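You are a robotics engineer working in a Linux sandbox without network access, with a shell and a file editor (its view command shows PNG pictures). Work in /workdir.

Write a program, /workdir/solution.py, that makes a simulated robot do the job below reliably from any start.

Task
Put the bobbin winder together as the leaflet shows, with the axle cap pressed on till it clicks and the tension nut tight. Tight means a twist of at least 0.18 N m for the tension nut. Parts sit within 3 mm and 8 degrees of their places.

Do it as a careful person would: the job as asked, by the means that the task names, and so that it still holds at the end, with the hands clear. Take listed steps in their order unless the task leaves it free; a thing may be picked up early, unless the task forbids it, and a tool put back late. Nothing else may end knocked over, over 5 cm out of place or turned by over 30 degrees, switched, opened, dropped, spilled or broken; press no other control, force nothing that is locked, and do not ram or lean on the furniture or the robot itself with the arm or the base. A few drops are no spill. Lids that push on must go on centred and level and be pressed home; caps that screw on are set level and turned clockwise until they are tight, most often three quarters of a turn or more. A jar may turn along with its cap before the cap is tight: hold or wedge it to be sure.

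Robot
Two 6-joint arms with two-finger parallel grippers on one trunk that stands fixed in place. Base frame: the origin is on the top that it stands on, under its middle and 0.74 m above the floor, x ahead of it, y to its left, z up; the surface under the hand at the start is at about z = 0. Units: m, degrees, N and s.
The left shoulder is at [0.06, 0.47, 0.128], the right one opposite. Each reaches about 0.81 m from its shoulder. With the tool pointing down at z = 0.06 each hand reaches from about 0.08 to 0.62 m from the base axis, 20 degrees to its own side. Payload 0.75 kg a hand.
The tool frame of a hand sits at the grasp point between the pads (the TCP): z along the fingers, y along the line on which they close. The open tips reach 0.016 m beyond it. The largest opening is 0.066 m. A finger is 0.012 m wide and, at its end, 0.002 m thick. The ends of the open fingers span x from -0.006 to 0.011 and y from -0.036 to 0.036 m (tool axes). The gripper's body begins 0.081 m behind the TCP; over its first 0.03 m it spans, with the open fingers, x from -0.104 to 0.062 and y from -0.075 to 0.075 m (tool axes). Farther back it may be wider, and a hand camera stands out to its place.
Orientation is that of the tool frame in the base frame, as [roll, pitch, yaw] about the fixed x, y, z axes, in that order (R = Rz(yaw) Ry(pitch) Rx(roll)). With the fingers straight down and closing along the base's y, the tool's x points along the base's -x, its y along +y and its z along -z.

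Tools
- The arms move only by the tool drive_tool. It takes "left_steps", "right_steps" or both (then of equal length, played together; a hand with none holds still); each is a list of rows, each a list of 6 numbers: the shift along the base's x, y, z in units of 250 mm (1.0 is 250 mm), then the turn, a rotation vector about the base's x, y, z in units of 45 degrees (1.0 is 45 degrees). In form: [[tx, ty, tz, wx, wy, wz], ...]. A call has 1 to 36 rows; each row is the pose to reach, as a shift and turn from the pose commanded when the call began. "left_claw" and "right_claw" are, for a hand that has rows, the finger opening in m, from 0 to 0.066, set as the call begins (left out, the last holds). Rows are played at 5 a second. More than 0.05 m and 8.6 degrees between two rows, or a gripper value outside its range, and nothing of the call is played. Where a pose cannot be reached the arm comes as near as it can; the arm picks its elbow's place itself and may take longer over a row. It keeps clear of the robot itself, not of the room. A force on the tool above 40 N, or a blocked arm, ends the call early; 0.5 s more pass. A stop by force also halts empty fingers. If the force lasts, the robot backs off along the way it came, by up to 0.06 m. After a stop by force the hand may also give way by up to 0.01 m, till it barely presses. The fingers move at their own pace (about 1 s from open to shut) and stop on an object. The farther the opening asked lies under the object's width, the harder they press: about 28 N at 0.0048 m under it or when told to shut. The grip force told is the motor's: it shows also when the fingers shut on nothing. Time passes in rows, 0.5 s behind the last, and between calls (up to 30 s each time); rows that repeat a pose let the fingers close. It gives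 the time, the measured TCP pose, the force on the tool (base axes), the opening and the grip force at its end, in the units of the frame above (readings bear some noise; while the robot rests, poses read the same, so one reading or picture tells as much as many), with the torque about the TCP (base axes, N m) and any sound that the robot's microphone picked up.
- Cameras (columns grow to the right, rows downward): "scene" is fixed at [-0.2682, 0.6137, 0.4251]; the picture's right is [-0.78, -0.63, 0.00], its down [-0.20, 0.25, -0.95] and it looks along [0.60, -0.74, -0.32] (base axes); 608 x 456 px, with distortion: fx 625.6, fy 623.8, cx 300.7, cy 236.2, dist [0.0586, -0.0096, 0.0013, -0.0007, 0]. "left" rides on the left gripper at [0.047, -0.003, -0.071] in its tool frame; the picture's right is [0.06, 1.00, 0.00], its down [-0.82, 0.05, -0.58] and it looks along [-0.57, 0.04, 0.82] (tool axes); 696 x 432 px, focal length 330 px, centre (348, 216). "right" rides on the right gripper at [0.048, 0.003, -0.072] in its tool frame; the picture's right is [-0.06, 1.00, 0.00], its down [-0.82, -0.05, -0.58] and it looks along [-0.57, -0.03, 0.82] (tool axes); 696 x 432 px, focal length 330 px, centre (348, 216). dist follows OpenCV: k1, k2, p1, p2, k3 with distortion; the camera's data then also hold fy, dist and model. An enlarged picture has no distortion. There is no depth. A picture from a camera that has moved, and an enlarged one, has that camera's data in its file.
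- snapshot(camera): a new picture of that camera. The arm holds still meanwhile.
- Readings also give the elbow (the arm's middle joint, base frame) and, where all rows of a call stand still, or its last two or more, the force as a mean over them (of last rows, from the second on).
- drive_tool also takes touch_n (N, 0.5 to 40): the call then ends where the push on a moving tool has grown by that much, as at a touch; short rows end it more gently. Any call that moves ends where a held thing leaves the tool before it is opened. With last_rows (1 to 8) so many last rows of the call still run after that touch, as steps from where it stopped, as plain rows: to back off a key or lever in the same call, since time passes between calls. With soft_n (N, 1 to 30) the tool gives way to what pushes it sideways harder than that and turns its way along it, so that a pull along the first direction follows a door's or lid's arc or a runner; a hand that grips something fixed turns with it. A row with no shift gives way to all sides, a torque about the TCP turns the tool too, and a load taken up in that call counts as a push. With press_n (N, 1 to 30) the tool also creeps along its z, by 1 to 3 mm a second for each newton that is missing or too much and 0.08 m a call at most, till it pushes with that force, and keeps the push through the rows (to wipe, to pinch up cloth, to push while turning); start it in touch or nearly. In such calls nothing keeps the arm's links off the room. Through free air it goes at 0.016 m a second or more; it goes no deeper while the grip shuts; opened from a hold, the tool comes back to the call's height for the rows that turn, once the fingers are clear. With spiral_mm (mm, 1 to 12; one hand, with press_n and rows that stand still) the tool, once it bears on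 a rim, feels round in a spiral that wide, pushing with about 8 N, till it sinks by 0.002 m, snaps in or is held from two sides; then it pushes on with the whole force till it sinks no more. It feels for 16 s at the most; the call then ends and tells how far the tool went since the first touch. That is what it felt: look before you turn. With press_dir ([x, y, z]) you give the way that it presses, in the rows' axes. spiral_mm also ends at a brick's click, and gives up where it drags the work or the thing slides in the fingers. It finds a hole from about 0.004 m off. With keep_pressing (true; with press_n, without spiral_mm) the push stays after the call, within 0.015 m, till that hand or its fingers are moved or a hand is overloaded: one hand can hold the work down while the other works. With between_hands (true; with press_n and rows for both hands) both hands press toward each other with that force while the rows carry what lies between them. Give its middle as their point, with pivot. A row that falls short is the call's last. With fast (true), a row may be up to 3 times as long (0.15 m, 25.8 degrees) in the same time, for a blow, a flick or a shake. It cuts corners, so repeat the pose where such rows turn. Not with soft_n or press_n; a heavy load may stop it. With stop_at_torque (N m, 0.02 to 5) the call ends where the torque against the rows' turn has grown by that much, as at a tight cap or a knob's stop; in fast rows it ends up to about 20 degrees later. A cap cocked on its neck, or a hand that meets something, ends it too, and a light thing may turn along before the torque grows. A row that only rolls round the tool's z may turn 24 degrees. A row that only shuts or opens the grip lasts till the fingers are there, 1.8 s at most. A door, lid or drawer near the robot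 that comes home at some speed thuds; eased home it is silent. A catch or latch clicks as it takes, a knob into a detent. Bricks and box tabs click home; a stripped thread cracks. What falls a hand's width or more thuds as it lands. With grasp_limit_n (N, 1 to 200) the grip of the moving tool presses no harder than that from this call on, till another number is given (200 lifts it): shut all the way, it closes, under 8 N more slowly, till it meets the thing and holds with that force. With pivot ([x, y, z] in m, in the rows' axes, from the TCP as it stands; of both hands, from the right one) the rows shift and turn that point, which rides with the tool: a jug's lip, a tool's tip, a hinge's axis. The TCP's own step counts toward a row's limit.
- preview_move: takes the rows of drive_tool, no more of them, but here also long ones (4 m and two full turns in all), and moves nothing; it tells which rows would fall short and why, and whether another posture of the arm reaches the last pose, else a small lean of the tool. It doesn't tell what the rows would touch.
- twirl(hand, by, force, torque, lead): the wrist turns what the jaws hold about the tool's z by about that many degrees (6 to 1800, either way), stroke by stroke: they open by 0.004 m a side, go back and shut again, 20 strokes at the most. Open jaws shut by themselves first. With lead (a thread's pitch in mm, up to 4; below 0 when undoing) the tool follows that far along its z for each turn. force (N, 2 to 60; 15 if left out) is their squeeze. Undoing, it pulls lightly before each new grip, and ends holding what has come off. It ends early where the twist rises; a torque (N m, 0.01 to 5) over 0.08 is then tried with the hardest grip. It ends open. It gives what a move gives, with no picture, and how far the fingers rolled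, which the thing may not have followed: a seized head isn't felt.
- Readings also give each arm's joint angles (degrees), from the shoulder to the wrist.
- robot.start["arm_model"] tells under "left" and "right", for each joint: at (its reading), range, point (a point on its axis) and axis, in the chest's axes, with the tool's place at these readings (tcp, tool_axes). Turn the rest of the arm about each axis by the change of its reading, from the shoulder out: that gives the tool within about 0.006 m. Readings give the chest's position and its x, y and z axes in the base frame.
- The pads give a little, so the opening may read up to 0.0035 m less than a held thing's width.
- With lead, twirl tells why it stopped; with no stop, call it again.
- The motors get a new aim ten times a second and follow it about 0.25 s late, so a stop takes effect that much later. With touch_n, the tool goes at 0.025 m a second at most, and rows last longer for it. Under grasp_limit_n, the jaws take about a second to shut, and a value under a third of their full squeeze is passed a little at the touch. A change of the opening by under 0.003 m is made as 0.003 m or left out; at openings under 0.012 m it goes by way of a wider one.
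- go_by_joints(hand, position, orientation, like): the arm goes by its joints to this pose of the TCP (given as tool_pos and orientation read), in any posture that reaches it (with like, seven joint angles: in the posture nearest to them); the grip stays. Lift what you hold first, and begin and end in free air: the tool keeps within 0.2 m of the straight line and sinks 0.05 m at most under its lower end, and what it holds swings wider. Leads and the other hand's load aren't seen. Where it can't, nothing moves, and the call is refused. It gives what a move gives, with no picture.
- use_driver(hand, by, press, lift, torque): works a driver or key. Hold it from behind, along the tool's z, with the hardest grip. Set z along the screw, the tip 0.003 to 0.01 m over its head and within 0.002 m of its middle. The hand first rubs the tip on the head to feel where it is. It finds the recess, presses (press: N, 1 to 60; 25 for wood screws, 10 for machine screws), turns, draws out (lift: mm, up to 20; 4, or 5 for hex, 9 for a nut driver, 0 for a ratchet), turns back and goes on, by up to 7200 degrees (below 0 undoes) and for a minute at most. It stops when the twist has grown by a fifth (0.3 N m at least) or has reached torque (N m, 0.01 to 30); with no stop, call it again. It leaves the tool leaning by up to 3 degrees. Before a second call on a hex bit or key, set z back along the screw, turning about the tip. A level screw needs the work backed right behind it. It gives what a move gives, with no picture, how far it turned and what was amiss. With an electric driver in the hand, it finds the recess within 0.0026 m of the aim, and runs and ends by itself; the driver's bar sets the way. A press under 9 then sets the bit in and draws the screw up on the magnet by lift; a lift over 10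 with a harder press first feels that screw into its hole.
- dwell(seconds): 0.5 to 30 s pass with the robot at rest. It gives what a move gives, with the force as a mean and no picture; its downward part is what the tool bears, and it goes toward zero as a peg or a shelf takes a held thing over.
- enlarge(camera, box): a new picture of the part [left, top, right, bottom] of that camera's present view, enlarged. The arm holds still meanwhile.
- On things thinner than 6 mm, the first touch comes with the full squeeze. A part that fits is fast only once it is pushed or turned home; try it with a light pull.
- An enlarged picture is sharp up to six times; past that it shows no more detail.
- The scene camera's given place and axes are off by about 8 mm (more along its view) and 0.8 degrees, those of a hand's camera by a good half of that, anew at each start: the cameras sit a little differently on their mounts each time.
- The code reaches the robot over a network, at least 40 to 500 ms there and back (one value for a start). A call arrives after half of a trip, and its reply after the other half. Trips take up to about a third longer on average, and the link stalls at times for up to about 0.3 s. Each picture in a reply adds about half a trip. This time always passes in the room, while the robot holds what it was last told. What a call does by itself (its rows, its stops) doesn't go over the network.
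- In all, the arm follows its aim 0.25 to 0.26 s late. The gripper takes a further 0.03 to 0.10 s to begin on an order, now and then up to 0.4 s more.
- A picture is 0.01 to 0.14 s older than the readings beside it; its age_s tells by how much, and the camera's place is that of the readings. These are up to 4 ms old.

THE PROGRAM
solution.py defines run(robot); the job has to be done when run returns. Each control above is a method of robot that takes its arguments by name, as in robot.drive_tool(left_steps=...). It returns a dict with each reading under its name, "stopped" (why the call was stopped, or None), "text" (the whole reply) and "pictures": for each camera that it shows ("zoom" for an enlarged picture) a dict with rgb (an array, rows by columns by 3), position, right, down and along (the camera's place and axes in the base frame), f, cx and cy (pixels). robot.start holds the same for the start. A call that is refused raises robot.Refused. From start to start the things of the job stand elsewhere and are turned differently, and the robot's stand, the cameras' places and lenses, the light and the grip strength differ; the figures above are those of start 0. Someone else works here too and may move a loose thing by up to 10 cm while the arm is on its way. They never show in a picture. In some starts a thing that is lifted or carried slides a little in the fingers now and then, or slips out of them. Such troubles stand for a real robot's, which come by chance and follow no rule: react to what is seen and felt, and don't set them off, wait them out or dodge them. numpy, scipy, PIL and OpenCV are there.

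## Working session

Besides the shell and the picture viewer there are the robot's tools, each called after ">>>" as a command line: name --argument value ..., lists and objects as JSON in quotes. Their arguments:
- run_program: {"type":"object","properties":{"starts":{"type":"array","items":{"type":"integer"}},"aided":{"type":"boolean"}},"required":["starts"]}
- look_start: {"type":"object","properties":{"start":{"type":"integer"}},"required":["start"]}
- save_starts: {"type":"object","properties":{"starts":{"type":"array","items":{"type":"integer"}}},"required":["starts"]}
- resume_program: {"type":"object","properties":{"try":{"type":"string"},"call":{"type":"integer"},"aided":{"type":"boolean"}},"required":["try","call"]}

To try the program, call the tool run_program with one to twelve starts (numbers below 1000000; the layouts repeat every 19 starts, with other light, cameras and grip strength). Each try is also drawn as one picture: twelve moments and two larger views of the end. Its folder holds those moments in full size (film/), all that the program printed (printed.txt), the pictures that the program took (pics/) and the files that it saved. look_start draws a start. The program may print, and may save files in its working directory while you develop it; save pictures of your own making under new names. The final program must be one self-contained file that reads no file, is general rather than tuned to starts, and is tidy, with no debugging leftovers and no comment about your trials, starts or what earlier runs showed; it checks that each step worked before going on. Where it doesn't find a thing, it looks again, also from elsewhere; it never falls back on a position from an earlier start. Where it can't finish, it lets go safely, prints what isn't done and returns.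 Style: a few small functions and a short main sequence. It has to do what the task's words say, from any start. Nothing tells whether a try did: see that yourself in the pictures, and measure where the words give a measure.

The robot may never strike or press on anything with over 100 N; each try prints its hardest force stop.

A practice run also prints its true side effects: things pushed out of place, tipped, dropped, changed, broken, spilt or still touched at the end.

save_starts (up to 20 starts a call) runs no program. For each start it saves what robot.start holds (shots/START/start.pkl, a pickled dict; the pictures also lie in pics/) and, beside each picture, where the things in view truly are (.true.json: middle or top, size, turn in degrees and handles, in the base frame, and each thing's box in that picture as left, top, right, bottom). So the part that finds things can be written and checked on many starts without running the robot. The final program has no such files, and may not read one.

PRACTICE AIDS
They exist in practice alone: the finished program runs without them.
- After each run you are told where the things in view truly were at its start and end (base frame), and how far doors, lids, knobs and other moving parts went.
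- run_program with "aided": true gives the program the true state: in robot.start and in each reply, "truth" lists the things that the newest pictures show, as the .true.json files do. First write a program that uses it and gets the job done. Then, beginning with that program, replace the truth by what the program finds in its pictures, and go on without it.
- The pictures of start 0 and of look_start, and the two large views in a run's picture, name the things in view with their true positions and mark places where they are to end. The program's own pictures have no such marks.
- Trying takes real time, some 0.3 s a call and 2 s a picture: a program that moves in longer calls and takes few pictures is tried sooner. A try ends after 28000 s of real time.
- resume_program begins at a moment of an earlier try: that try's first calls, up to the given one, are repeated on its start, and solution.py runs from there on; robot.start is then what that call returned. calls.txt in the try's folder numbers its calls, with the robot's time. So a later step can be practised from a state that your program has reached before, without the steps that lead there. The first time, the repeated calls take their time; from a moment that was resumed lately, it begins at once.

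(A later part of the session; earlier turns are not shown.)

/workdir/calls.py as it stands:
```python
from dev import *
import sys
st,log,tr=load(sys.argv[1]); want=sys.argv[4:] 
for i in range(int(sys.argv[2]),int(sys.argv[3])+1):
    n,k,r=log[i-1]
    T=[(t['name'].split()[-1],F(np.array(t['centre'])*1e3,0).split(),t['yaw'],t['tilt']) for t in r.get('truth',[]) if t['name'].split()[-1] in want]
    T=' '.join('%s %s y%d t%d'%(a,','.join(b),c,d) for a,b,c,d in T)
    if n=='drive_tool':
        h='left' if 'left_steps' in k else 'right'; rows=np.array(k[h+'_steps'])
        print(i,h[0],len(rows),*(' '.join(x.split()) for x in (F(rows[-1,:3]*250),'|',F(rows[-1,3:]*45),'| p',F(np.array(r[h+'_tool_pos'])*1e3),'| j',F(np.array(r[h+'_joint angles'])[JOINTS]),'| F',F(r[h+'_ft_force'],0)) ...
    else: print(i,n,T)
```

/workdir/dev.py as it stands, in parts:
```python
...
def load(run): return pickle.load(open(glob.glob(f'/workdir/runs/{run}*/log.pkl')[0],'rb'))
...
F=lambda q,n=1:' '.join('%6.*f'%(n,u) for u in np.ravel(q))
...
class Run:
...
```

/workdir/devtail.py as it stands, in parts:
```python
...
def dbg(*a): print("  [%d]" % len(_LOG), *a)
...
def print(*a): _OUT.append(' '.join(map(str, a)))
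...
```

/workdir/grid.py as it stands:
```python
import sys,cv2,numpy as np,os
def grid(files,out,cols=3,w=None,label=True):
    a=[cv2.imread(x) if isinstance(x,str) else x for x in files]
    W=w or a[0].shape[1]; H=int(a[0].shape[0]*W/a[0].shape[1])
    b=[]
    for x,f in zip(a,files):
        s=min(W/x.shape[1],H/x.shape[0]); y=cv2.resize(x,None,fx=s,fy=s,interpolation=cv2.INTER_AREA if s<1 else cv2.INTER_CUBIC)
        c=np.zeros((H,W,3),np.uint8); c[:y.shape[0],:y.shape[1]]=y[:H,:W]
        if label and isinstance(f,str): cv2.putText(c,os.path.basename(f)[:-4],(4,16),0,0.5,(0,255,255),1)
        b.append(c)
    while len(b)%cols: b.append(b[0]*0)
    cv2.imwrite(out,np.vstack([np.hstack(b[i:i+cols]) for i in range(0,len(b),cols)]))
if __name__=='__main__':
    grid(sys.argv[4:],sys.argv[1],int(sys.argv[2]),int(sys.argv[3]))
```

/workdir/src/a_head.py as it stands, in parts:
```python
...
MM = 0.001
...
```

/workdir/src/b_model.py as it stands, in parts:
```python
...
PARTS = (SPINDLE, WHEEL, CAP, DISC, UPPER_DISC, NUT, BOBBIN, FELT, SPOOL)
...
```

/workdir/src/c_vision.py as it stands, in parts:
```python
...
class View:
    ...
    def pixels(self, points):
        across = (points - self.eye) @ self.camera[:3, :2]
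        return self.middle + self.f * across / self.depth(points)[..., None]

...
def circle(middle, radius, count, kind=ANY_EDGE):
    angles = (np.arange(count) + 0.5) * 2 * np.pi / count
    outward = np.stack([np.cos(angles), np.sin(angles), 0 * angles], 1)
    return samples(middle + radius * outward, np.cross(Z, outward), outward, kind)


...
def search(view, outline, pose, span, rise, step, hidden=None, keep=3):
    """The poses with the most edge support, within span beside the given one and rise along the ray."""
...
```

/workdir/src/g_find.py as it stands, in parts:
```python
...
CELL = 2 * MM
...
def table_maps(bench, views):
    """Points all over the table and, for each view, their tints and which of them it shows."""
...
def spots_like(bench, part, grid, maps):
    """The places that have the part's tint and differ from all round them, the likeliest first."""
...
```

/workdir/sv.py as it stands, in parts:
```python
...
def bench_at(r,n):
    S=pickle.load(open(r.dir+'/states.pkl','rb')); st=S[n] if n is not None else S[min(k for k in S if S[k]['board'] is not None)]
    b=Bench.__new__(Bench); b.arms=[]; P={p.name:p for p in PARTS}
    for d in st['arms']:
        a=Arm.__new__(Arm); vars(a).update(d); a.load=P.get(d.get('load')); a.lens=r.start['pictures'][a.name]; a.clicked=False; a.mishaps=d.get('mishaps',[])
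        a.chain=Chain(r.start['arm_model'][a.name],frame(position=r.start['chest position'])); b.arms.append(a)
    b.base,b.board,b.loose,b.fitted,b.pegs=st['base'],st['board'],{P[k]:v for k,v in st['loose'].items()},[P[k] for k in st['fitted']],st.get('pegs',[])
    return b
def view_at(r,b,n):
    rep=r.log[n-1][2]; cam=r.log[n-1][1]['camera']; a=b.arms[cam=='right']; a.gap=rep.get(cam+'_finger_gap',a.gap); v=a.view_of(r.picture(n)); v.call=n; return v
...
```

```bash
cd /workdir && cut -c1-200 runs/034_start83/dbg.txt; python3 calls.py 034_start83 36 68 | grep -v "^[0-9]* [lr] 2 " | cut -c1-150; grep -n "PLAN tension nut" -A70 runs/034_start78/dbg.txt | grep -v "measure" | cut -c1-150 | head -60
```

```text
  [30] calib 11 0.8 0.3 -0.4 -2.6 -0.1 -1.1 | -0.4 -0.2 0.4 1.3 -0.5 -0.4 | tilt 0.2 -0.3 0.0 0.5 -0.0 0.0 rms 0.64 2.1 base 292.7 -71.3 26.0 -90.0
  [30] board 293.1 -71.5 1.1 -0.1
  [30] spots crank wheel 360 -256 (0.29)
  [33] identify 360 -256 new eel/0/0.88 sure eel/0/497
  [33] FOUND crank wheel 363.5 -282.5 20.2 tilt 0.0
  [33] spots thread spool 416 -94 (0.36) 180 -460 (0.17) 92 -252 (0.07) 58 -20 (0.07)
  [36] identify 416 -94 new ool/1/0.77 sure ool/1/213
  [36] FOUND thread spool 417.0 -88.6 32.8 tilt 0.0
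  [36] spots tyred spindle 184 -94 (0.47) 258 -186 (0.22) 326 -188 (0.21) 234 -250 (0.20)
  [39] identify 184 -94 new cap/1/0.94 sure cap/1/127
  [39] FOUND axle cap 183.5 -92.5 12.8 tilt 0.0
  [42] identify 258 -186 new sure
  [45] identify 258 -186 new sure
  [48] identify 326 -188 new dle/119/0.39 sure
  [51] identify 326 -188 new sure
  [54] identify 326 -188 new sure
  [57] identify 234 -250 new sure
  [60] identify 234 -250 new sure
  [63] identify 24 -376 new sure
Stopped: a move of the right arm was refused: row 18 steps farther than a row can; nothing moved. Not done: tyred spindle, crank wheel, axle cap, tension disc, second tension disc, tension nut, bobbin
36 enlarge 
38 r 10 -211.3 -2.5 8.9 | 0.5 -0.4 30.2 | p 187.7 -134.9 132.8 | j 67.3 -4.3 114.4 4.0 58.4 -25.5 | F 2 1 3 T -0.05 g 0.066 
39 enlarge 
41 r 8 57.0 -92.6 -3.6 | -0.4 0.5 -30.7 | p 242.3 -224.4 128.7 | j 53.0 -13.8 125.1 0.6 57.2 -8.1 | F 0 1 4 T 0.04 g 0.066 
42 enlarge 
44 r 13 -27.2 36.4 0.5 | 1.2 -0.7 -60.2 | p 219.2 -192.7 130.6 | j 67.6 -7.0 118.0 -13.2 65.3 72.5 | F 1 2 4 T 0.03 g 0.066 
45 enlarge 
47 r 13 92.6 -36.7 -2.4 | -1.3 1.0 59.9 | p 309.3 -226.4 129.5 | j 43.0 -5.6 116.5 2.7 58.2 -18.5 | F -0 2 4 T -0.08 g 0.066 
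48 enlarge 
50 r 13 -26.2 36.0 -0.2 | 1.0 -0.9 -59.4 | p 285.0 -191.8 127.3 | j 57.1 -0.9 111.8 -12.1 63.6 61.1 | F 1 1 4 T 0.07 g 0.066 
51 enlarge 
53 r 24 68.7 -34.7 0.1 | -2.1 1.8 119.1 | p 350.1 -223.8 125.4 | j 35.0 6.4 102.6 10.7 70.6 -88.9 | F 1 2 2 T -0.08 g 0.066 
54 enlarge 
56 r 6 -90.6 -61.7 3.3 | 0.4 0.5 0.1 | p 258.5 -287.8 129.1 | j 34.6 -14.0 125.1 11.5 68.7 -89.8 | F -0 1 3 T -0.04 g 0.066 
57 enlarge 
59 r 29 -64.1 57.3 0.0 | 1.6 -1.8 -149.4 | p 197.1 -232.0 130.7 | j 69.2 -11.4 122.5 -13.2 71.5 102.7 | F 2 2 4 T 0.08 g 0.066 
60 enlarge 
62 r 18 -106.3 -117.2 -23.1 | -2.3 60.0 53.5 | p 91.7 -348.5 107.7 | j 52.9 -9.2 137.0 14.0 94.8 18.9 | F -0 3 3 T -0.12 g 0.066 
63 enlarge 
65 r 30 147.5 250.2 36.3 | -5.0 -22.7 -102.5 | p 241.3 -100.1 132.0 | j 55.2 3.5 107.8 22.1 55.5 117.8 | F 7 7 1 T 0.12 g 0.066 
66 r 30 60.4 -245.9 122.1 | -2.1 -37.1 150.5 | p 296.9 -341.9 254.2 | j 27.9 -17.5 103.3 0.7 93.3 -52.9 | F 0 1 -4 T -0.11 g 0.066 
67 r 3 4.1 -20.6 6.8 | -2.8 0.1 9.0 | p 300.0 -362.4 261.7 | j 25.4 -17.7 102.1 -1.7 95.9 -64.9 | F -1 1 -6 T -0.11 g 0.066 
105:  [201] PLAN tension nut ('left', np.int64(0), 24, '1.5')
108-  [207] at grasp -0.6 0.0 -0.8
110-  [210] in hand -0.8 0.1 17.1 axis 23.3 -0.2 gap 24.9
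111-  [214] base moved -0.5 -0.6 1.0 0.14 0.12 0.39 share 0.98 221 sd 0.05 0.06 0.17 sight 144
113-  [215] in hand -0.8 0.0 17.1 axis 23.5 0.2 gap 24.9
115-  [217] in hand -0.8 -0.1 17.0 axis 23.5 0.6 gap 24.9
116-  [223] over pin 1.3 -0.9 -0.1
117-  [224] lowered 1.2 -0.8 5.8
119-  [226] in hand -1.0 0.0 17.0 axis 24.0 0.2 gap 24.9
120-  [232] over pin 0.6 -1.0 1.3
121-  [233] lowered -0.0 -0.9 6.0
123-  [235] in hand -0.8 -0.1 17.0 axis 23.5 0.6 gap 24.9
124-  [241] over pin 0.2 0.2 0.3
125-  [242] lowered 1.6 0.5 5.8
127-  [244] in hand -1.0 0.0 17.0 axis 24.1 0.2 gap 24.9
128-  [247] over pin -1.1 -0.1 -0.1
129-  [248] lowered -0.4 -2.1 7.4
131-  [250] in hand -0.9 0.1 17.1 axis 23.5 0.2 gap 24.9
132-  [253] over pin 0.6 -0.7 0.2
133-  [254] lowered 1.8 -1.6 6.9
135-  [256] in hand -0.9 -0.0 17.0 axis 23.6 0.6 gap 24.9
136-  [258] over pin -0.2 1.1 -0.1
137-  [259] lowered 0.6 0.7 5.4
139-  [261] in hand -0.9 -0.1 17.0 axis 23.6 0.8 gap 24.9
140-  [264] over pin -0.1 -1.4 0.4
141-  [265] lowered 1.0 -3.9 7.3
143-  [267] in hand -0.9 -0.0 17.1 axis 23.7 0.6 gap 24.9
144-  [273] over pin 2.0 2.6 0.2
145-  [274] lowered 1.5 -0.3 6.5
147-  [276] in hand -0.8 -0.1 17.1 axis 23.5 0.7 gap 24.9
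148-  [282] over pin -1.6 -0.9 2.4
149-  [283] lowered -1.0 -2.2 7.2
151-  [285] in hand -0.8 -0.0 17.1 axis 23.4 0.4 gap 24.9
152-  [286] over pin 1.3 -1.2 1.1
153-  [287] lowered 2.5 -3.9 7.4
155-  [289] in hand -0.9 -0.1 17.0 axis 23.6 0.7 gap 24.9
156-  [291] over pin 0.3 2.2 -0.8
157-  [292] lowered 0.8 0.7 4.6
159-  [294] in hand -1.0 0.0 17.0 axis 24.2 0.3 gap 24.9
160-  [300] over pin -2.3 -1.1 -2.2
161-  [301] lowered -1.0 -4.6 7.5
162-the tension nut does not go onto its pin; trying again
163-  [302] TROUBLE the tension nut does not go onto its pin
165-  [304] in hand -0.9 0.1 17.1 axis 23.7 0.1 gap 24.9
166-  [304] SET DOWN tension nut 267.2 7.9 8.1 tilt 0.3 lean 24.0
167-  [314] identify 267 8 new nut/1/0.80 sure nut/1/87
168-  [314] FOUND tension nut 268.7 8.0 13.7 tilt 0.0
169:  [314] PLAN tension nut ('right', np.int64(60), 0, '0.0')
172-  [321] at grasp 0.1 -0.1 0.1
174-  [324] in hand 1.9 -0.1 16.1 axis 0.5 0.3 gap 24.9
175-  [327] base moved 2.3 0.7 -1.1 0.01 0.21 -0.15 share 0.89 145 sd 0.19 0.08 0.16 sight 106
177-  [329] in hand 1.8 -0.1 16.2 axis 0.7 0.3 gap 24.9
179-  [331] in hand 1.9 -0.1 16.0 axis 0.4 0.4 gap 24.9
180-  [333] over pin 0.4 -0.3 -0.8
181-  [334] lowered -0.8 0.1 -1.0
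182-  [335] seated short 1.0 PECKS 1
184-  [340] STROKE right 0 210.0 43
185-  [344] base moved -1.8 -0.0 1.3 -0.37 -0.22 0.02 share 0.99 227 sd 0.05 0.06 0.16 sight 153
186-  [350] stroke -0.8 -1.0 -0.9 0.08 24.1
187-  [351]    turn False -0.00 24.1 -0.7 0.6 2.7Traceback (most recent call last):
  File "/workdir/calls.py", line 5, in <module>
    n,k,r=log[i-1]
          ~~~^^^^^
IndexError: list index out of range
```

```bash
cd /workdir && cat > stats.py <<'E'
import sys,glob,re
for d in sorted(sum((glob.glob(f'runs/{a}*') for a in sys.argv[1:]),[])):
    out=[]; cur=''
    for l in open(d+'/dbg.txt'):
        w=l.split()
        if len(w)<2: continue
        if w[1] in('PLAN','PICK'):
            m=re.search(r"(\w+) \('(\w+)', (?:np.int64\()?(\d+)\)?, (-?\d+), '([\d.]+)'",l); cur=(m[1][:3]+':'+m[2][0]+m[4]) if m else 'none'
        if 'PECKS' in w: out.append(cur+('' if w[-1]=='1' else '*'+w[-1]))
        if w[1]=='TROUBLE': out.append('!'+cur[:3]+'('+' '.join(w[-3:])+')')
        if w[1]=='press': out.append('p'+w[2])
    print(d[5:],*out)
E
python3 stats.py 033 034; cat runs/034*/dbg.txt | grep "base moved" | awk '{m=$14; if($15>m)m=$15; if($16>m)m=$16; print $18, m, $11}' | sort -n | awk '{printf "%s:%s ", $1,$2} END {print ""}' | cut -c1-1500
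```

```text
033_start57 spi:r0 whe:r12 cap:r12 p5 dis:l0 dis:l0 !nut(where it was) nut:l34 bob:r0 fel:l12*2 spo:r12
033_start59 spi:r12 whe:r0*4 cap:r24 dis:l12 !dis(to its place) dis:r0 !nut(where it was) !nut(in the fingers) !nut(was not found) !nut(was not found) !nut(was not found) !nut(was not found) !nut(the measured one) !nut(was not found) !nut(was not found) !nut(was not found)
033_start65 spi:r12 whe:r12 cap:r24 dis:l0 dis:l0 !nut(to its place) !nut(to its place) !nut(to its place) nut:r12 bob:r0*2 fel:l0*2 spo:l0
033_start71 !spi(the measured one) spi:l12 whe:r34*2 cap:l0 p5 p10 dis:l24 dis:l24 nut:r12 bob:r24 fel:l12 spo:l12
034_start72 !spi(where it was) spi:r12 whe:r12 cap:r12 p5 dis:l0 dis:l0 nut:l-12 bob:r12 fel:l0 spo:l0
034_start73 spi:l12 whe:r0 cap:r12 p5 p10 dis:l0 dis:l0 nut:l12 bob:r0*2 fel:l0 spo:l0
034_start74 spi:r0 !whe(where it was) !whe(the measured one) whe:r0 cap:r12*2 p5 dis:l0*2 dis:l0 nut:l0 bob:r0 fel:l0*8 spo:r0
034_start75 spi:r0*3 whe:r0 cap:r24 p5 dis:l0 dis:l0 nut:l12*2 !nut(not come tight) !nut(not come tight) bob:r0 fel:l0*3 spo:l0
034_start77 spi:r12 whe:r0*6 cap:r-44*5 p5 dis:l0 dis:l0 nut:l34 !nut(not come tight) bob:r0 fel:l0*2 spo:r12*2
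034_start78 spi:r24 whe:r0 cap:r24 dis:l12 dis:l12 !nut(onto its pin) nut:r0 bob:r0 fel:l-34 spo:r24
034_start79 spi:r0 whe:r0 cap:r0 p5 dis:l0 dis:l0 nut:l12 bob:r0*2 fel:l0 spo:l0
034_start80 spi:l24 whe:r0 cap:r34 p5 p10 dis:l0 dis:l0 nut:l0 bob:r0 fel:l0*5 spo:l12
034_start81 spi:r12 whe:r0 cap:r12 p5 dis:l24 dis:l24 nut:l24 bob:r0 !fel(in the fingers) fel:r0 spo:r12
034_start82 spi:r12 whe:r0 cap:r24 p5 dis:l0 dis:l0 nut:l0 !nut(not come tight) bob:r0 fel:l0*2 spo:r0
034_start83
034_start84 spi:r12 whe:r12 cap:r24 p5 p10 p14 p18 p22 dis:l0 dis:l0 nut:r12 bob:r0 fel:l0 spo:l0
39:1.17 63:2.15 78:0.19 78:0.33 80:0.57 81:0.17 85:1.45 91:0.20 91:0.27 91:0.73 92:0.27 92:0.38 92:0.48 93:0.21 93:0.30 93:0.93 94:0.26 94:0.41 95:0.21 95:0.24 95:0.42 95:1.71 96:0.41 96:1.02 97:0.28 98:0.32 98:0.44 98:0.48 99:0.41 100:0.18 100:0.41 101:0.36 102:0.39 102:0.93 103:0.43 104:2.54 105:0.17 105:0.33 106:0.19 107:0.17 107:0.23 108:0.16 108:0.17 108:0.22 108:0.39 109:0.19 109:0.29 110:0.17 110:0.38 110:0.61 110:1.04 111:0.16 111:0.18 112:2.39 113:0.24 113:0.27 113:0.30 113:0.38 114:0.20 114:0.23 114:0.28 115:0.25 115:0.39 116:0.27 116:0.31 116:0.38 118:0.41 119:0.21 120:0.13 121:0.11 121:0.19 121:0.20 122:0.32 125:0.43 128:0.20 128:0.27 128:0.37 129:0.16 129:0.17 130:0.20 133:0.18 133:0.24 133:0.33 134:0.12 135:0.19 135:0.20 137:0.16 137:0.17 137:0.17 138:0.18 140:0.15 140:0.17 140:0.39 142:0.20 144:0.17 145:0.21 147:0.16 149:0.25 151:0.15 151:0.25 151:0.31 151:0.32 152:0.16 153:0.16 153:0.17 154:0.24 155:0.13 155:0.29 155:0.35 155:0.40 156:0.25 158:0.23 163:0.30 165:0.15 166:0.14 166:0.24 167:0.16 168:0.12 168:0.42 169:0.14 170:0.12 172:0.12 181:0.12 183:0.13 212:0.08 213:0.08 227:0.12 230:0.11 230:0.13 230:0.14 234:0.09 235:0.10 241:0.12 242:0.09 247:0.10 249:0.09 273:0.08 290:0.08 318:0.08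 324:0.08 
```

```bash
cd /workdir && grep -h "press " runs/034_start84/dbg.txt runs/034_start73/dbg.txt runs/034_start80/dbg.txt | cut -c1-140; for a in "74 spool.felt" "80 spool.felt" "75 spool.felt" "77 crank.wheel" "77 axle.cap" "75 tyred"; do set -- $a; echo "== $a"; awk "/PLAN $2/{f=1} f&&/base moved|over pin|lowered|PECKS/{print} /PECKS/{f=0}" runs/034_start$1/dbg.txt | cut -c3-110 | awk '/over pin/{printf "%s %s %s -> ", $4,$5,$6; next} /lowered/{printf "%s %s %s | ",$3,$4,$5; next} {print}'; done
```

```text
  [157] press 5 1.3 0.5 0.4 [3.6, 6.8, 12.9] None
  [158] press 10 1.1 0.7 0.5 [4.4, 4.1, 16.6] None
  [159] press 14 1.0 0.8 0.4 [2.0, 1.8, 19.4] None
  [160] press 18 1.0 0.9 0.4 [0.6, -6.0, 21.0] None
  [161] press 22 0.8 1.0 0.3 [0.0, -11.1, 22.6] None
  [168] press 5 0.8 0.4 0.4 [3.9, 7.3, 9.6] None
  [169] press 10 1.2 0.4 -0.4 [4.3, 7.0, 12.7] snap
  [160] press 5 -0.4 1.5 0.4 [1.0, 4.9, 10.3] None
  [161] press 10 -0.3 1.0 -0.6 [0.7, 3.8, 14.3] snap
== 74 spool.felt
[532] base moved -0.6 -0.9 -1.0 -0.07 0.21 -0.12 share 0.94 163 sd 0.06 0.05 0.30 sight 93
0.1 -0.2 -1.1 -> 0.0 0.2 5.7 | 0.5 -0.7 1.4 -> 0.5 -1.2 7.6 | -0.1 -1.0 1.1 -> -1.2 -2.6 8.0 | -0.4 -2.4 1.4 -> 0.1 -2.2 8.3 | -0.3 1.9 -0.7 -> 0.6 1.0 6.5 | -0.7 -1.4 -0.4 -> -0.4 -1.5 7.1 | 1.4 0.7 -2.1 -> 1.6 -0.0 7.6 | -1.5 1.0 -0.4 -> -1.2 0.1 4.0 | [597] seated short 3.0 PECKS 8
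== 80 spool.felt
[462] base moved -0.1 0.1 -0.6 -0.22 0.13 0.12 share 1.00 118 sd 0.45 0.04 1.04 sight 110
[465] base moved -0.2 -1.0 1.6 -0.23 -0.26 -0.18 share 0.93 161 sd 0.07 0.15 0.30 sight 113
0.3 -0.5 0.7 -> 0.9 0.4 5.1 | 0.3 -0.1 -0.0 -> 0.6 0.5 4.7 | -0.3 -0.5 0.3 -> 0.2 -0.4 5.0 | 0.5 -0.9 -0.8 -> 0.3 -1.3 5.8 | 0.2 1.3 0.9 -> 0.2 1.1 1.2 | [507] seated short 1.2 PECKS 5
== 75 spool.felt
[753] base moved 1.1 -0.1 -0.1 -0.13 0.20 0.03 share 0.98 174 sd 0.05 0.05 0.32 sight 98
-0.0 0.3 -0.6 -> 0.4 -0.3 6.7 | -0.2 -0.9 1.7 -> 1.2 -0.4 7.6 | -0.9 -0.0 1.1 -> -0.7 0.1 1.9 | [775] seated short 0.5 PECKS 3
== 77 crank.wheel
[104] base moved 0.2 -0.8 0.5 -0.24 -0.26 0.04 share 0.95 281 sd 0.11 0.16 0.29 sight 155
1.1 0.6 -0.2 -> 1.3 1.7 7.0 | -0.1 -0.2 -0.8 -> 1.0 -0.1 7.2 | -0.3 -0.4 -0.7 -> -0.5 -0.3 5.5 | 0.6 -0.2 0.2 -> -0.8 -0.4 5.6 | -0.7 1.1 -0.1 -> -0.5 1.5 6.9 | 0.1 -1.5 0.0 -> -0.9 -0.8 0.9 | [148] seated short 2.3 PECKS 6
== 77 axle.cap
[166] base moved 1.0 -1.6 -1.5 0.05 -0.28 -0.31 share 1.00 244 sd 0.15 0.32 0.18 sight 122
-0.0 -0.3 -0.9 -> 0.5 2.3 6.1 | 1.0 0.2 1.4 -> 1.5 1.3 7.2 | -0.2 -0.3 -0.6 -> 1.0 2.1 6.5 | 1.0 -0.2 -0.9 -> 1.6 1.6 7.2 | 0.8 1.3 1.1 -> -1.0 2.6 1.1 | [206] seated short 2.0 PECKS 5
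== 75 tyred
[76] base moved -0.2 0.7 -1.3 0.21 0.08 0.01 share 0.93 363 sd 0.06 0.04 0.09 sight 249
0.5 -0.1 -0.8 -> 2.3 0.3 8.2 | -0.2 0.1 0.4 -> -0.0 -0.2 7.9 | -0.0 0.6 0.1 -> 1.6 -1.0 3.7 | [97] seated short 9.6 PECKS 3
```

```bash
cd /workdir && cat > heard.py <<'E'
from dev import *
import sys
for d in sorted(sum((glob.glob(f'runs/{a}*') for a in sys.argv[1:]),[])):
    st,log,tr=pickle.load(open(d+'/log.pkl','rb'))
    print(d[5:],[(i+1,c[2].get('heard')) for i,c in enumerate(log) if c[2].get('heard')])
E
python3 heard.py 033 034; python3 calls.py 034_start84 140 166 | cut -c1-160; grep "\[1[45][0-9]\]\|\[16[0-9]\]" runs/034_start84/dbg.txt | cut -c1-140
```

```text
033_start57 [(161, 'snap')]
033_start59 [(167, 'snap')]
033_start65 [(157, 'snap')]
033_start71 [(185, 'snap')]
034_start72 [(195, 'snap')]
034_start73 [(169, 'snap')]
034_start74 [(243, 'snap')]
034_start75 [(166, 'snap')]
034_start77 [(219, 'snap')]
034_start78 [(140, 'snap')]
034_start79 [(154, 'snap')]
034_start80 [(161, 'snap')]
034_start81 [(153, 'snap')]
034_start82 [(157, 'snap')]
034_start83 []
034_start84 [(162, 'snap')]
140 r 1 0.3 -0.9 0.9 | 0.1 0.1 0.6 | p 171.5 19.3 89.6 | j 69.0 43.1 54.0 21.1 97.8 52.7 | F 6 14 -0 T -0.05 g 0.0206 
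141 r 1 0.5 -0.5 0.3 | -0.0 -0.0 -0.0 | p 171.4 19.3 89.7 | j 69.0 43.1 54.0 21.1 97.8 52.6 | F 5 12 -1 T -0.11 g 0.0206 
142 r 1 0.9 -0.8 0.1 | -0.1 -0.2 0.0 | p 170.8 18.0 88.6 | j 69.0 43.0 54.3 21.1 97.8 52.4 | F 9 19 -0 T -0.04 g 0.0206 
143 r 1 4.7 2.3 4.3 | 0.6 -0.4 -1.0 | p 171.6 17.8 90.9 | j 68.9 42.9 54.0 21.1 98.1 52.5 | F -3 -3 -5 T 0.06 g 0.0206 
144 r 5 -1.1 -2.9 -25.1 | -1.5 0.7 0.3 | p 171.4 18.2 82.6 | j 68.8 42.9 55.6 21.4 96.2 51.6 | F 0 2 4 T 0.1 g 0.0206 
145 r 2 -3.6 1.6 -1.0 | -0.1 -0.1 -0.1 | p 171.4 18.7 81.7 | j 68.9 43.0 55.7 21.2 96.1 52.0 | F 1 0 4 T 0.15 g 0.0206 
146 r 2 0.6 0.5 6.4 | 0.7 0.1 -0.1 | p 171.4 18.3 81.6 | j 68.9 43.0 55.7 21.2 96.2 52.0 | F 1 2 1 T 0.12 g 0.0206 
147 r 2 0.0 0.0 -0.0 | 0.0 -0.0 -0.0 | p 171.5 18.7 81.4 | j 68.9 43.0 55.7 21.2 96.0 52.1 | F 3 8 1 T -0.01 g 0.0316 
148 r 6 0.3 1.3 60.8 | 1.3 -0.4 0.0 | p 171.2 19.0 131.6 | j 69.0 42.2 47.6 21.8 104.4 55.5 | F -1 -2 -6 T 0.05 g 0.0316 
149 r 2 0.0 0.0 -0.0 | 0.0 -0.0 -0.0 | p 171.3 19.1 132.4 | j 69.0 42.1 47.6 21.8 104.4 55.5 | F 1 4 -4 T 0.01 g 0.0655 
150 enlarge 
151 r 8 -2.4 -7.4 26.4 | -1.6 -11.5 -29.8 | p 170.9 14.7 163.3 | j 71.9 29.4 61.1 13.2 90.7 85.2 | F 6 15 3 T 0.16 g 0.0655 
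152 snapshot 
153 enlarge 
154 r 2 0.1 0.0 0.0 | 0.1 -0.0 -0.0 | p 171.3 14.7 163.8 | j 71.9 29.2 61.2 13.0 90.5 85.3 | F 5 14 3 T 0.09 g 0.0 
155 r 6 -1.4 -0.5 -73.6 | -1.2 0.5 -0.0 | p 170.5 12.5 104.0 | j 71.9 30.1 71.3 13.2 79.9 83.2 | F 2 2 4 T -0.1 g 0.0 
156 r 1 -0.1 5.2 -1.4 | 0.6 0.0 -0.1 | p 169.3 14.6 98.3 | j 72.0 30.8 71.3 13.5 79.3 83.1 | F -2 -7 -1 T -0.08 g 0.0 
157 r 4 -0.8 -4.0 -15.2 | -0.9 0.3 -0.2 | p 170.9 14.9 92.6 | j 71.8 30.9 72.3 13.7 77.8 82.8 | F 4 7 13 T 0.01 g 0.0 
158 r 4 -1.1 0.0 -5.1 | -0.1 -0.1 0.2 | p 170.7 15.1 92.6 | j 71.8 30.5 72.8 13.8 77.1 82.7 | F 4 4 17 T 0.02 g 0.0 
159 r 5 -0.9 -0.0 -4.2 | -0.1 -0.3 0.3 | p 170.6 15.2 92.5 | j 71.9 30.4 73.0 13.6 76.7 82.5 | F 2 2 19 T 0.01 g 0.0 
160 r 7 -0.8 0.1 -4.0 | -0.0 0.0 -0.0 | p 170.6 15.3 92.5 | j 71.9 30.0 73.7 13.6 75.9 82.3 | F 1 -6 21 T 0.01 g 0.0 
161 r 8 -0.8 0.1 -3.9 | 0.0 0.1 -0.0 | p 170.5 15.4 92.4 | j 71.9 29.8 74.1 13.6 75.4 82.3 | F 0 -11 23 T 0.1 g 0.0 
162 r 2 6.1 1.5 26.0 | 2.7 -0.7 -0.6 | p 170.2 15.0 92.6 | j 72.0 29.6 74.3 13.7 75.3 82.3 | F 1 7 7 T 0.01 g 0.0 
163 r 6 0.3 1.7 61.4 | 1.4 -0.4 -0.2 | p 170.1 15.7 137.0 | j 72.0 28.3 67.9 13.3 83.0 84.4 | F 1 0 -5 T 0.04 g 0.0 
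164 r 2 0.0 -0.0 -0.0 | 0.0 -0.0 -0.0 | p 170.2 15.6 140.4 | j 72.0 28.3 67.3 13.2 83.8 84.5 | F -1 -3 -4 T -0.01 g 0.066 
165 enlarge 
166 l 2 0.1 0.0 0.0 | -0.0 -0.0 -0.0 | p 302.2 360.9 263.9 | j 25.2 -18.6 102.4 -1.4 94.3 -63.7 | F -1 1 0 T -0.03 g 0.0499 
  [143] over pin -0.2 -0.4 0.4
  [144] lowered -0.3 -0.0 2.6
  [145] seated short 3.5 PECKS 1
  [150] measure axle cap moved -0.7 0.2 1.2 tilt 0.4 share 1.00 95
  [153] base moved -0.1 0.1 0.2 0.07 0.04 -0.04 share 0.91 284 sd 0.07 0.07 0.12 sight 227
  [157] press 5 1.3 0.5 0.4 [3.6, 6.8, 12.9] None
  [158] press 10 1.1 0.7 0.5 [4.4, 4.1, 16.6] None
  [159] press 14 1.0 0.8 0.4 [2.0, 1.8, 19.4] None
  [160] press 18 1.0 0.9 0.4 [0.6, -6.0, 21.0] None
  [161] press 22 0.8 1.0 0.3 [0.0, -11.1, 22.6] None
  [165] measure axle cap moved -0.8 0.3 -0.4 tilt 0.5 share 0.99 133
  [165] PLAN tension disc ('left', np.int64(270), 0, '0.1')
  [169] measure tension disc moved 0.3 -0.1 -0.9 tilt 1.6 share 0.78 157
```

```bash
cd /workdir && cat > t11.py <<'E'
from sv import *
import sys
r=Run(sys.argv[1]); n=int(sys.argv[2]); b=bench_at(r,n); P=[p for p in PARTS if p.name.endswith(sys.argv[3])][0]; pt=np.array([*map(float,sys.argv[4:6]),15])*1e-3
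ns=[i+1 for i,c in enumerate(r.log[:32]) if c[0]=='snapshot']; ns=ns[:4]+ns[7:11]
views=[view_at(r,b,k) for k in ns]
def dbg(*a): print(*a)
import dev; dev.dbg=dbg
g,m=table_maps(b,views); s=spots_like(b,P,g,m); print(F(s[:10,:2]*1e3,0))
ims=[]
for v in views[4:]:
    im=np.ascontiguousarray(v.rgb[...,::-1]); cv2.circle(im,tuple(v.pixels(pt).astype(int)),22,(0,255,255),1); ims.append(im)
grid(ims,'v/a.png',2,696)
E
python3 t11.py 034_start83 36 spindle 77 -250
```

```text
spots tyred spindle    184    -94 (0.47)    258   -186 (0.22)    326   -188 (0.21)    234   -250 (0.20)
   184    -94    258   -186    326   -188    234   -250    362    154     24   -376    298     94     80   -246    432    -76    330   -460
```

View /workdir/v/a.png

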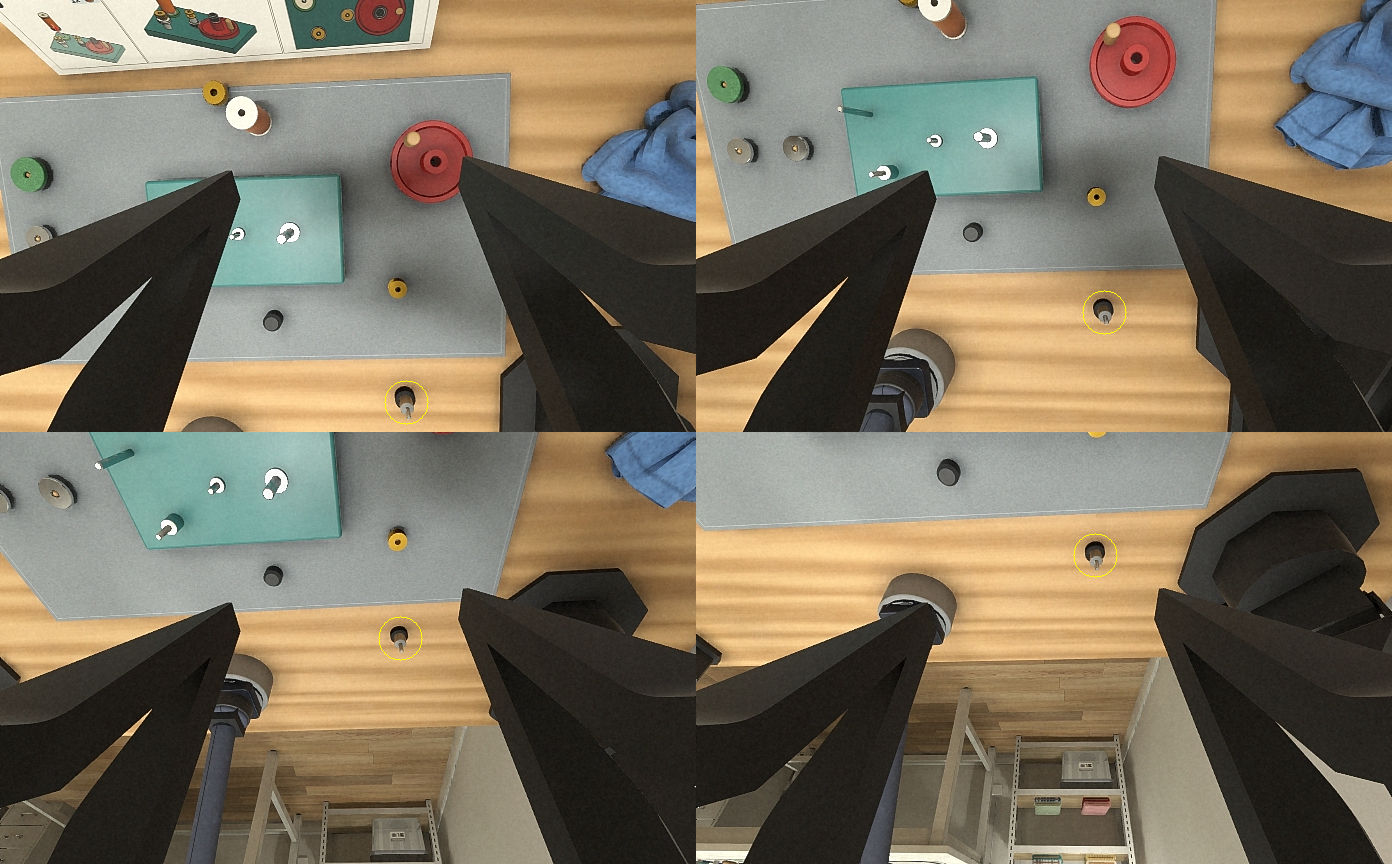

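```bash
cd /workdir && cat det2.py; cat >> t11.py <<'E'
reach=(P.size+8*MM)/CELL
for q in [pt,*s[1:6]]:
    i=np.unravel_index(np.linalg.norm(g[...,:2]-q[:2],axis=2).argmin(),g.shape[:2]); o=F(q[:2]*1e3,0)+':'
    for tints,shown in m:
        if shown[i]:
            ar=[np.linalg.norm(tints[i]-tints[i[0]-a,i[1]-c]) if shown[i[0]-a,i[1]-c] else .08 for a,c in circle(0,reach,16)[:,:2].round().astype(int)]
            o+=' [%.2f %.2f %.2f c%.2f]'%(*tints[i],sorted(ar)[1])
    print(o)
E
python3 t11.py 034_start83 36 spindle 79 -248
```

```text
from sv import *
import sys,time
for n in RUNS[::int(sys.argv[1]) if sys.argv[1:] else 1]:
    r,b,views,T=survey_data(n); views=views[:4]+views[7:11]; t0=time.time()
    g,maps=table_maps(b,views); sh=b.base[:3,3]-T['winder base']['centre']; out=n[-7:]
    for part in (WHEEL,FELT,SPOOL,CAP,NUT,DISC):
        names={NAMES[p] for p in PARTS if p.tints is part.tints}
        cs=[(np.array(t['centre'])+sh)[:2] for t in T.values() if t['name'] in names]
        S=spots_like(b,part,g,maps); d=np.array([[np.hypot(*(p[:2]-c)) for c in cs] for s,p in S])
        hit=d.argmin(0); false=[s for k,(s,p) in enumerate(S) if k not in hit]
        out+=' | %s %s f%.2f'%(part.name.split()[-1][:3],' '.join('%.2f/%d'%(S[k][0],d[k,i]*1e3) for i,k in enumerate(hit)),max(false,default=0))
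        for i,k in enumerate(hit): b.pegs=b.pegs+[(*cs[i],part.radius,0,0)]
    print(out,'t%.0f'%(time.time()-t0))
spots tyred spindle    184    -94 (0.47)    258   -186 (0.22)    326   -188 (0.21)    234   -250 (0.20)
   184    -94    258   -186    326   -188    234   -250    362    154     24   -376    298     94     80   -246    432    -76    330   -460
    79   -248: [0.17 0.17 -0.45 c0.08] [0.22 0.29 -0.27 c0.29] [0.13 0.16 -0.25 c0.27] [0.25 0.31 -0.31 c0.28] [0.23 0.27 -0.36 c0.33]
   258   -186: [-0.42 0.03 -0.10 c0.05] [-0.04 -0.02 -0.23 c0.14] [-0.04 -0.00 -0.34 c0.15] [-0.02 -0.02 -0.23 c0.11]
   326   -188: [-0.01 -0.01 -0.36 c0.15] [-0.03 -0.02 -0.12 c0.08]
   234   -250: [0.01 0.03 -0.33 c0.15] [0.02 0.06 -0.30 c0.12] [0.01 -0.01 -0.21 c0.13]
   362    154: [-0.02 0.01 -0.12 c0.04] [-0.03 0.01 -0.09 c0.08] [-0.04 0.01 -0.46 c0.44] [-0.03 0.01 -0.46 c0.41]
    24   -376: [0.02 0.01 -0.38 c0.06] [0.04 0.01 -0.46 c0.02]
```

```bash
cd /workdir && cat >> t11.py <<'E'
ims=[]
for tints,shown in m:
    im=np.clip(128+200*tints[...,2:]*[1,1,1],0,255).astype(np.uint8); im[~shown]=(80,0,0)
    for q in s[1:6]:
        i=np.unravel_index(np.linalg.norm(g[...,:2]-q[:2],axis=2).argmin(),g.shape[:2]); cv2.circle(im,(int(i[1]),int(i[0])),12,(0,255,255),1)
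    ims.append(np.ascontiguousarray(im.transpose(1,0,2)[::-1,::-1]))
grid(ims,'v/a.png',3,540)
E
python3 t11.py 034_start83 36 spindle 79 -248 >/dev/null
```

```text
(no output)
```

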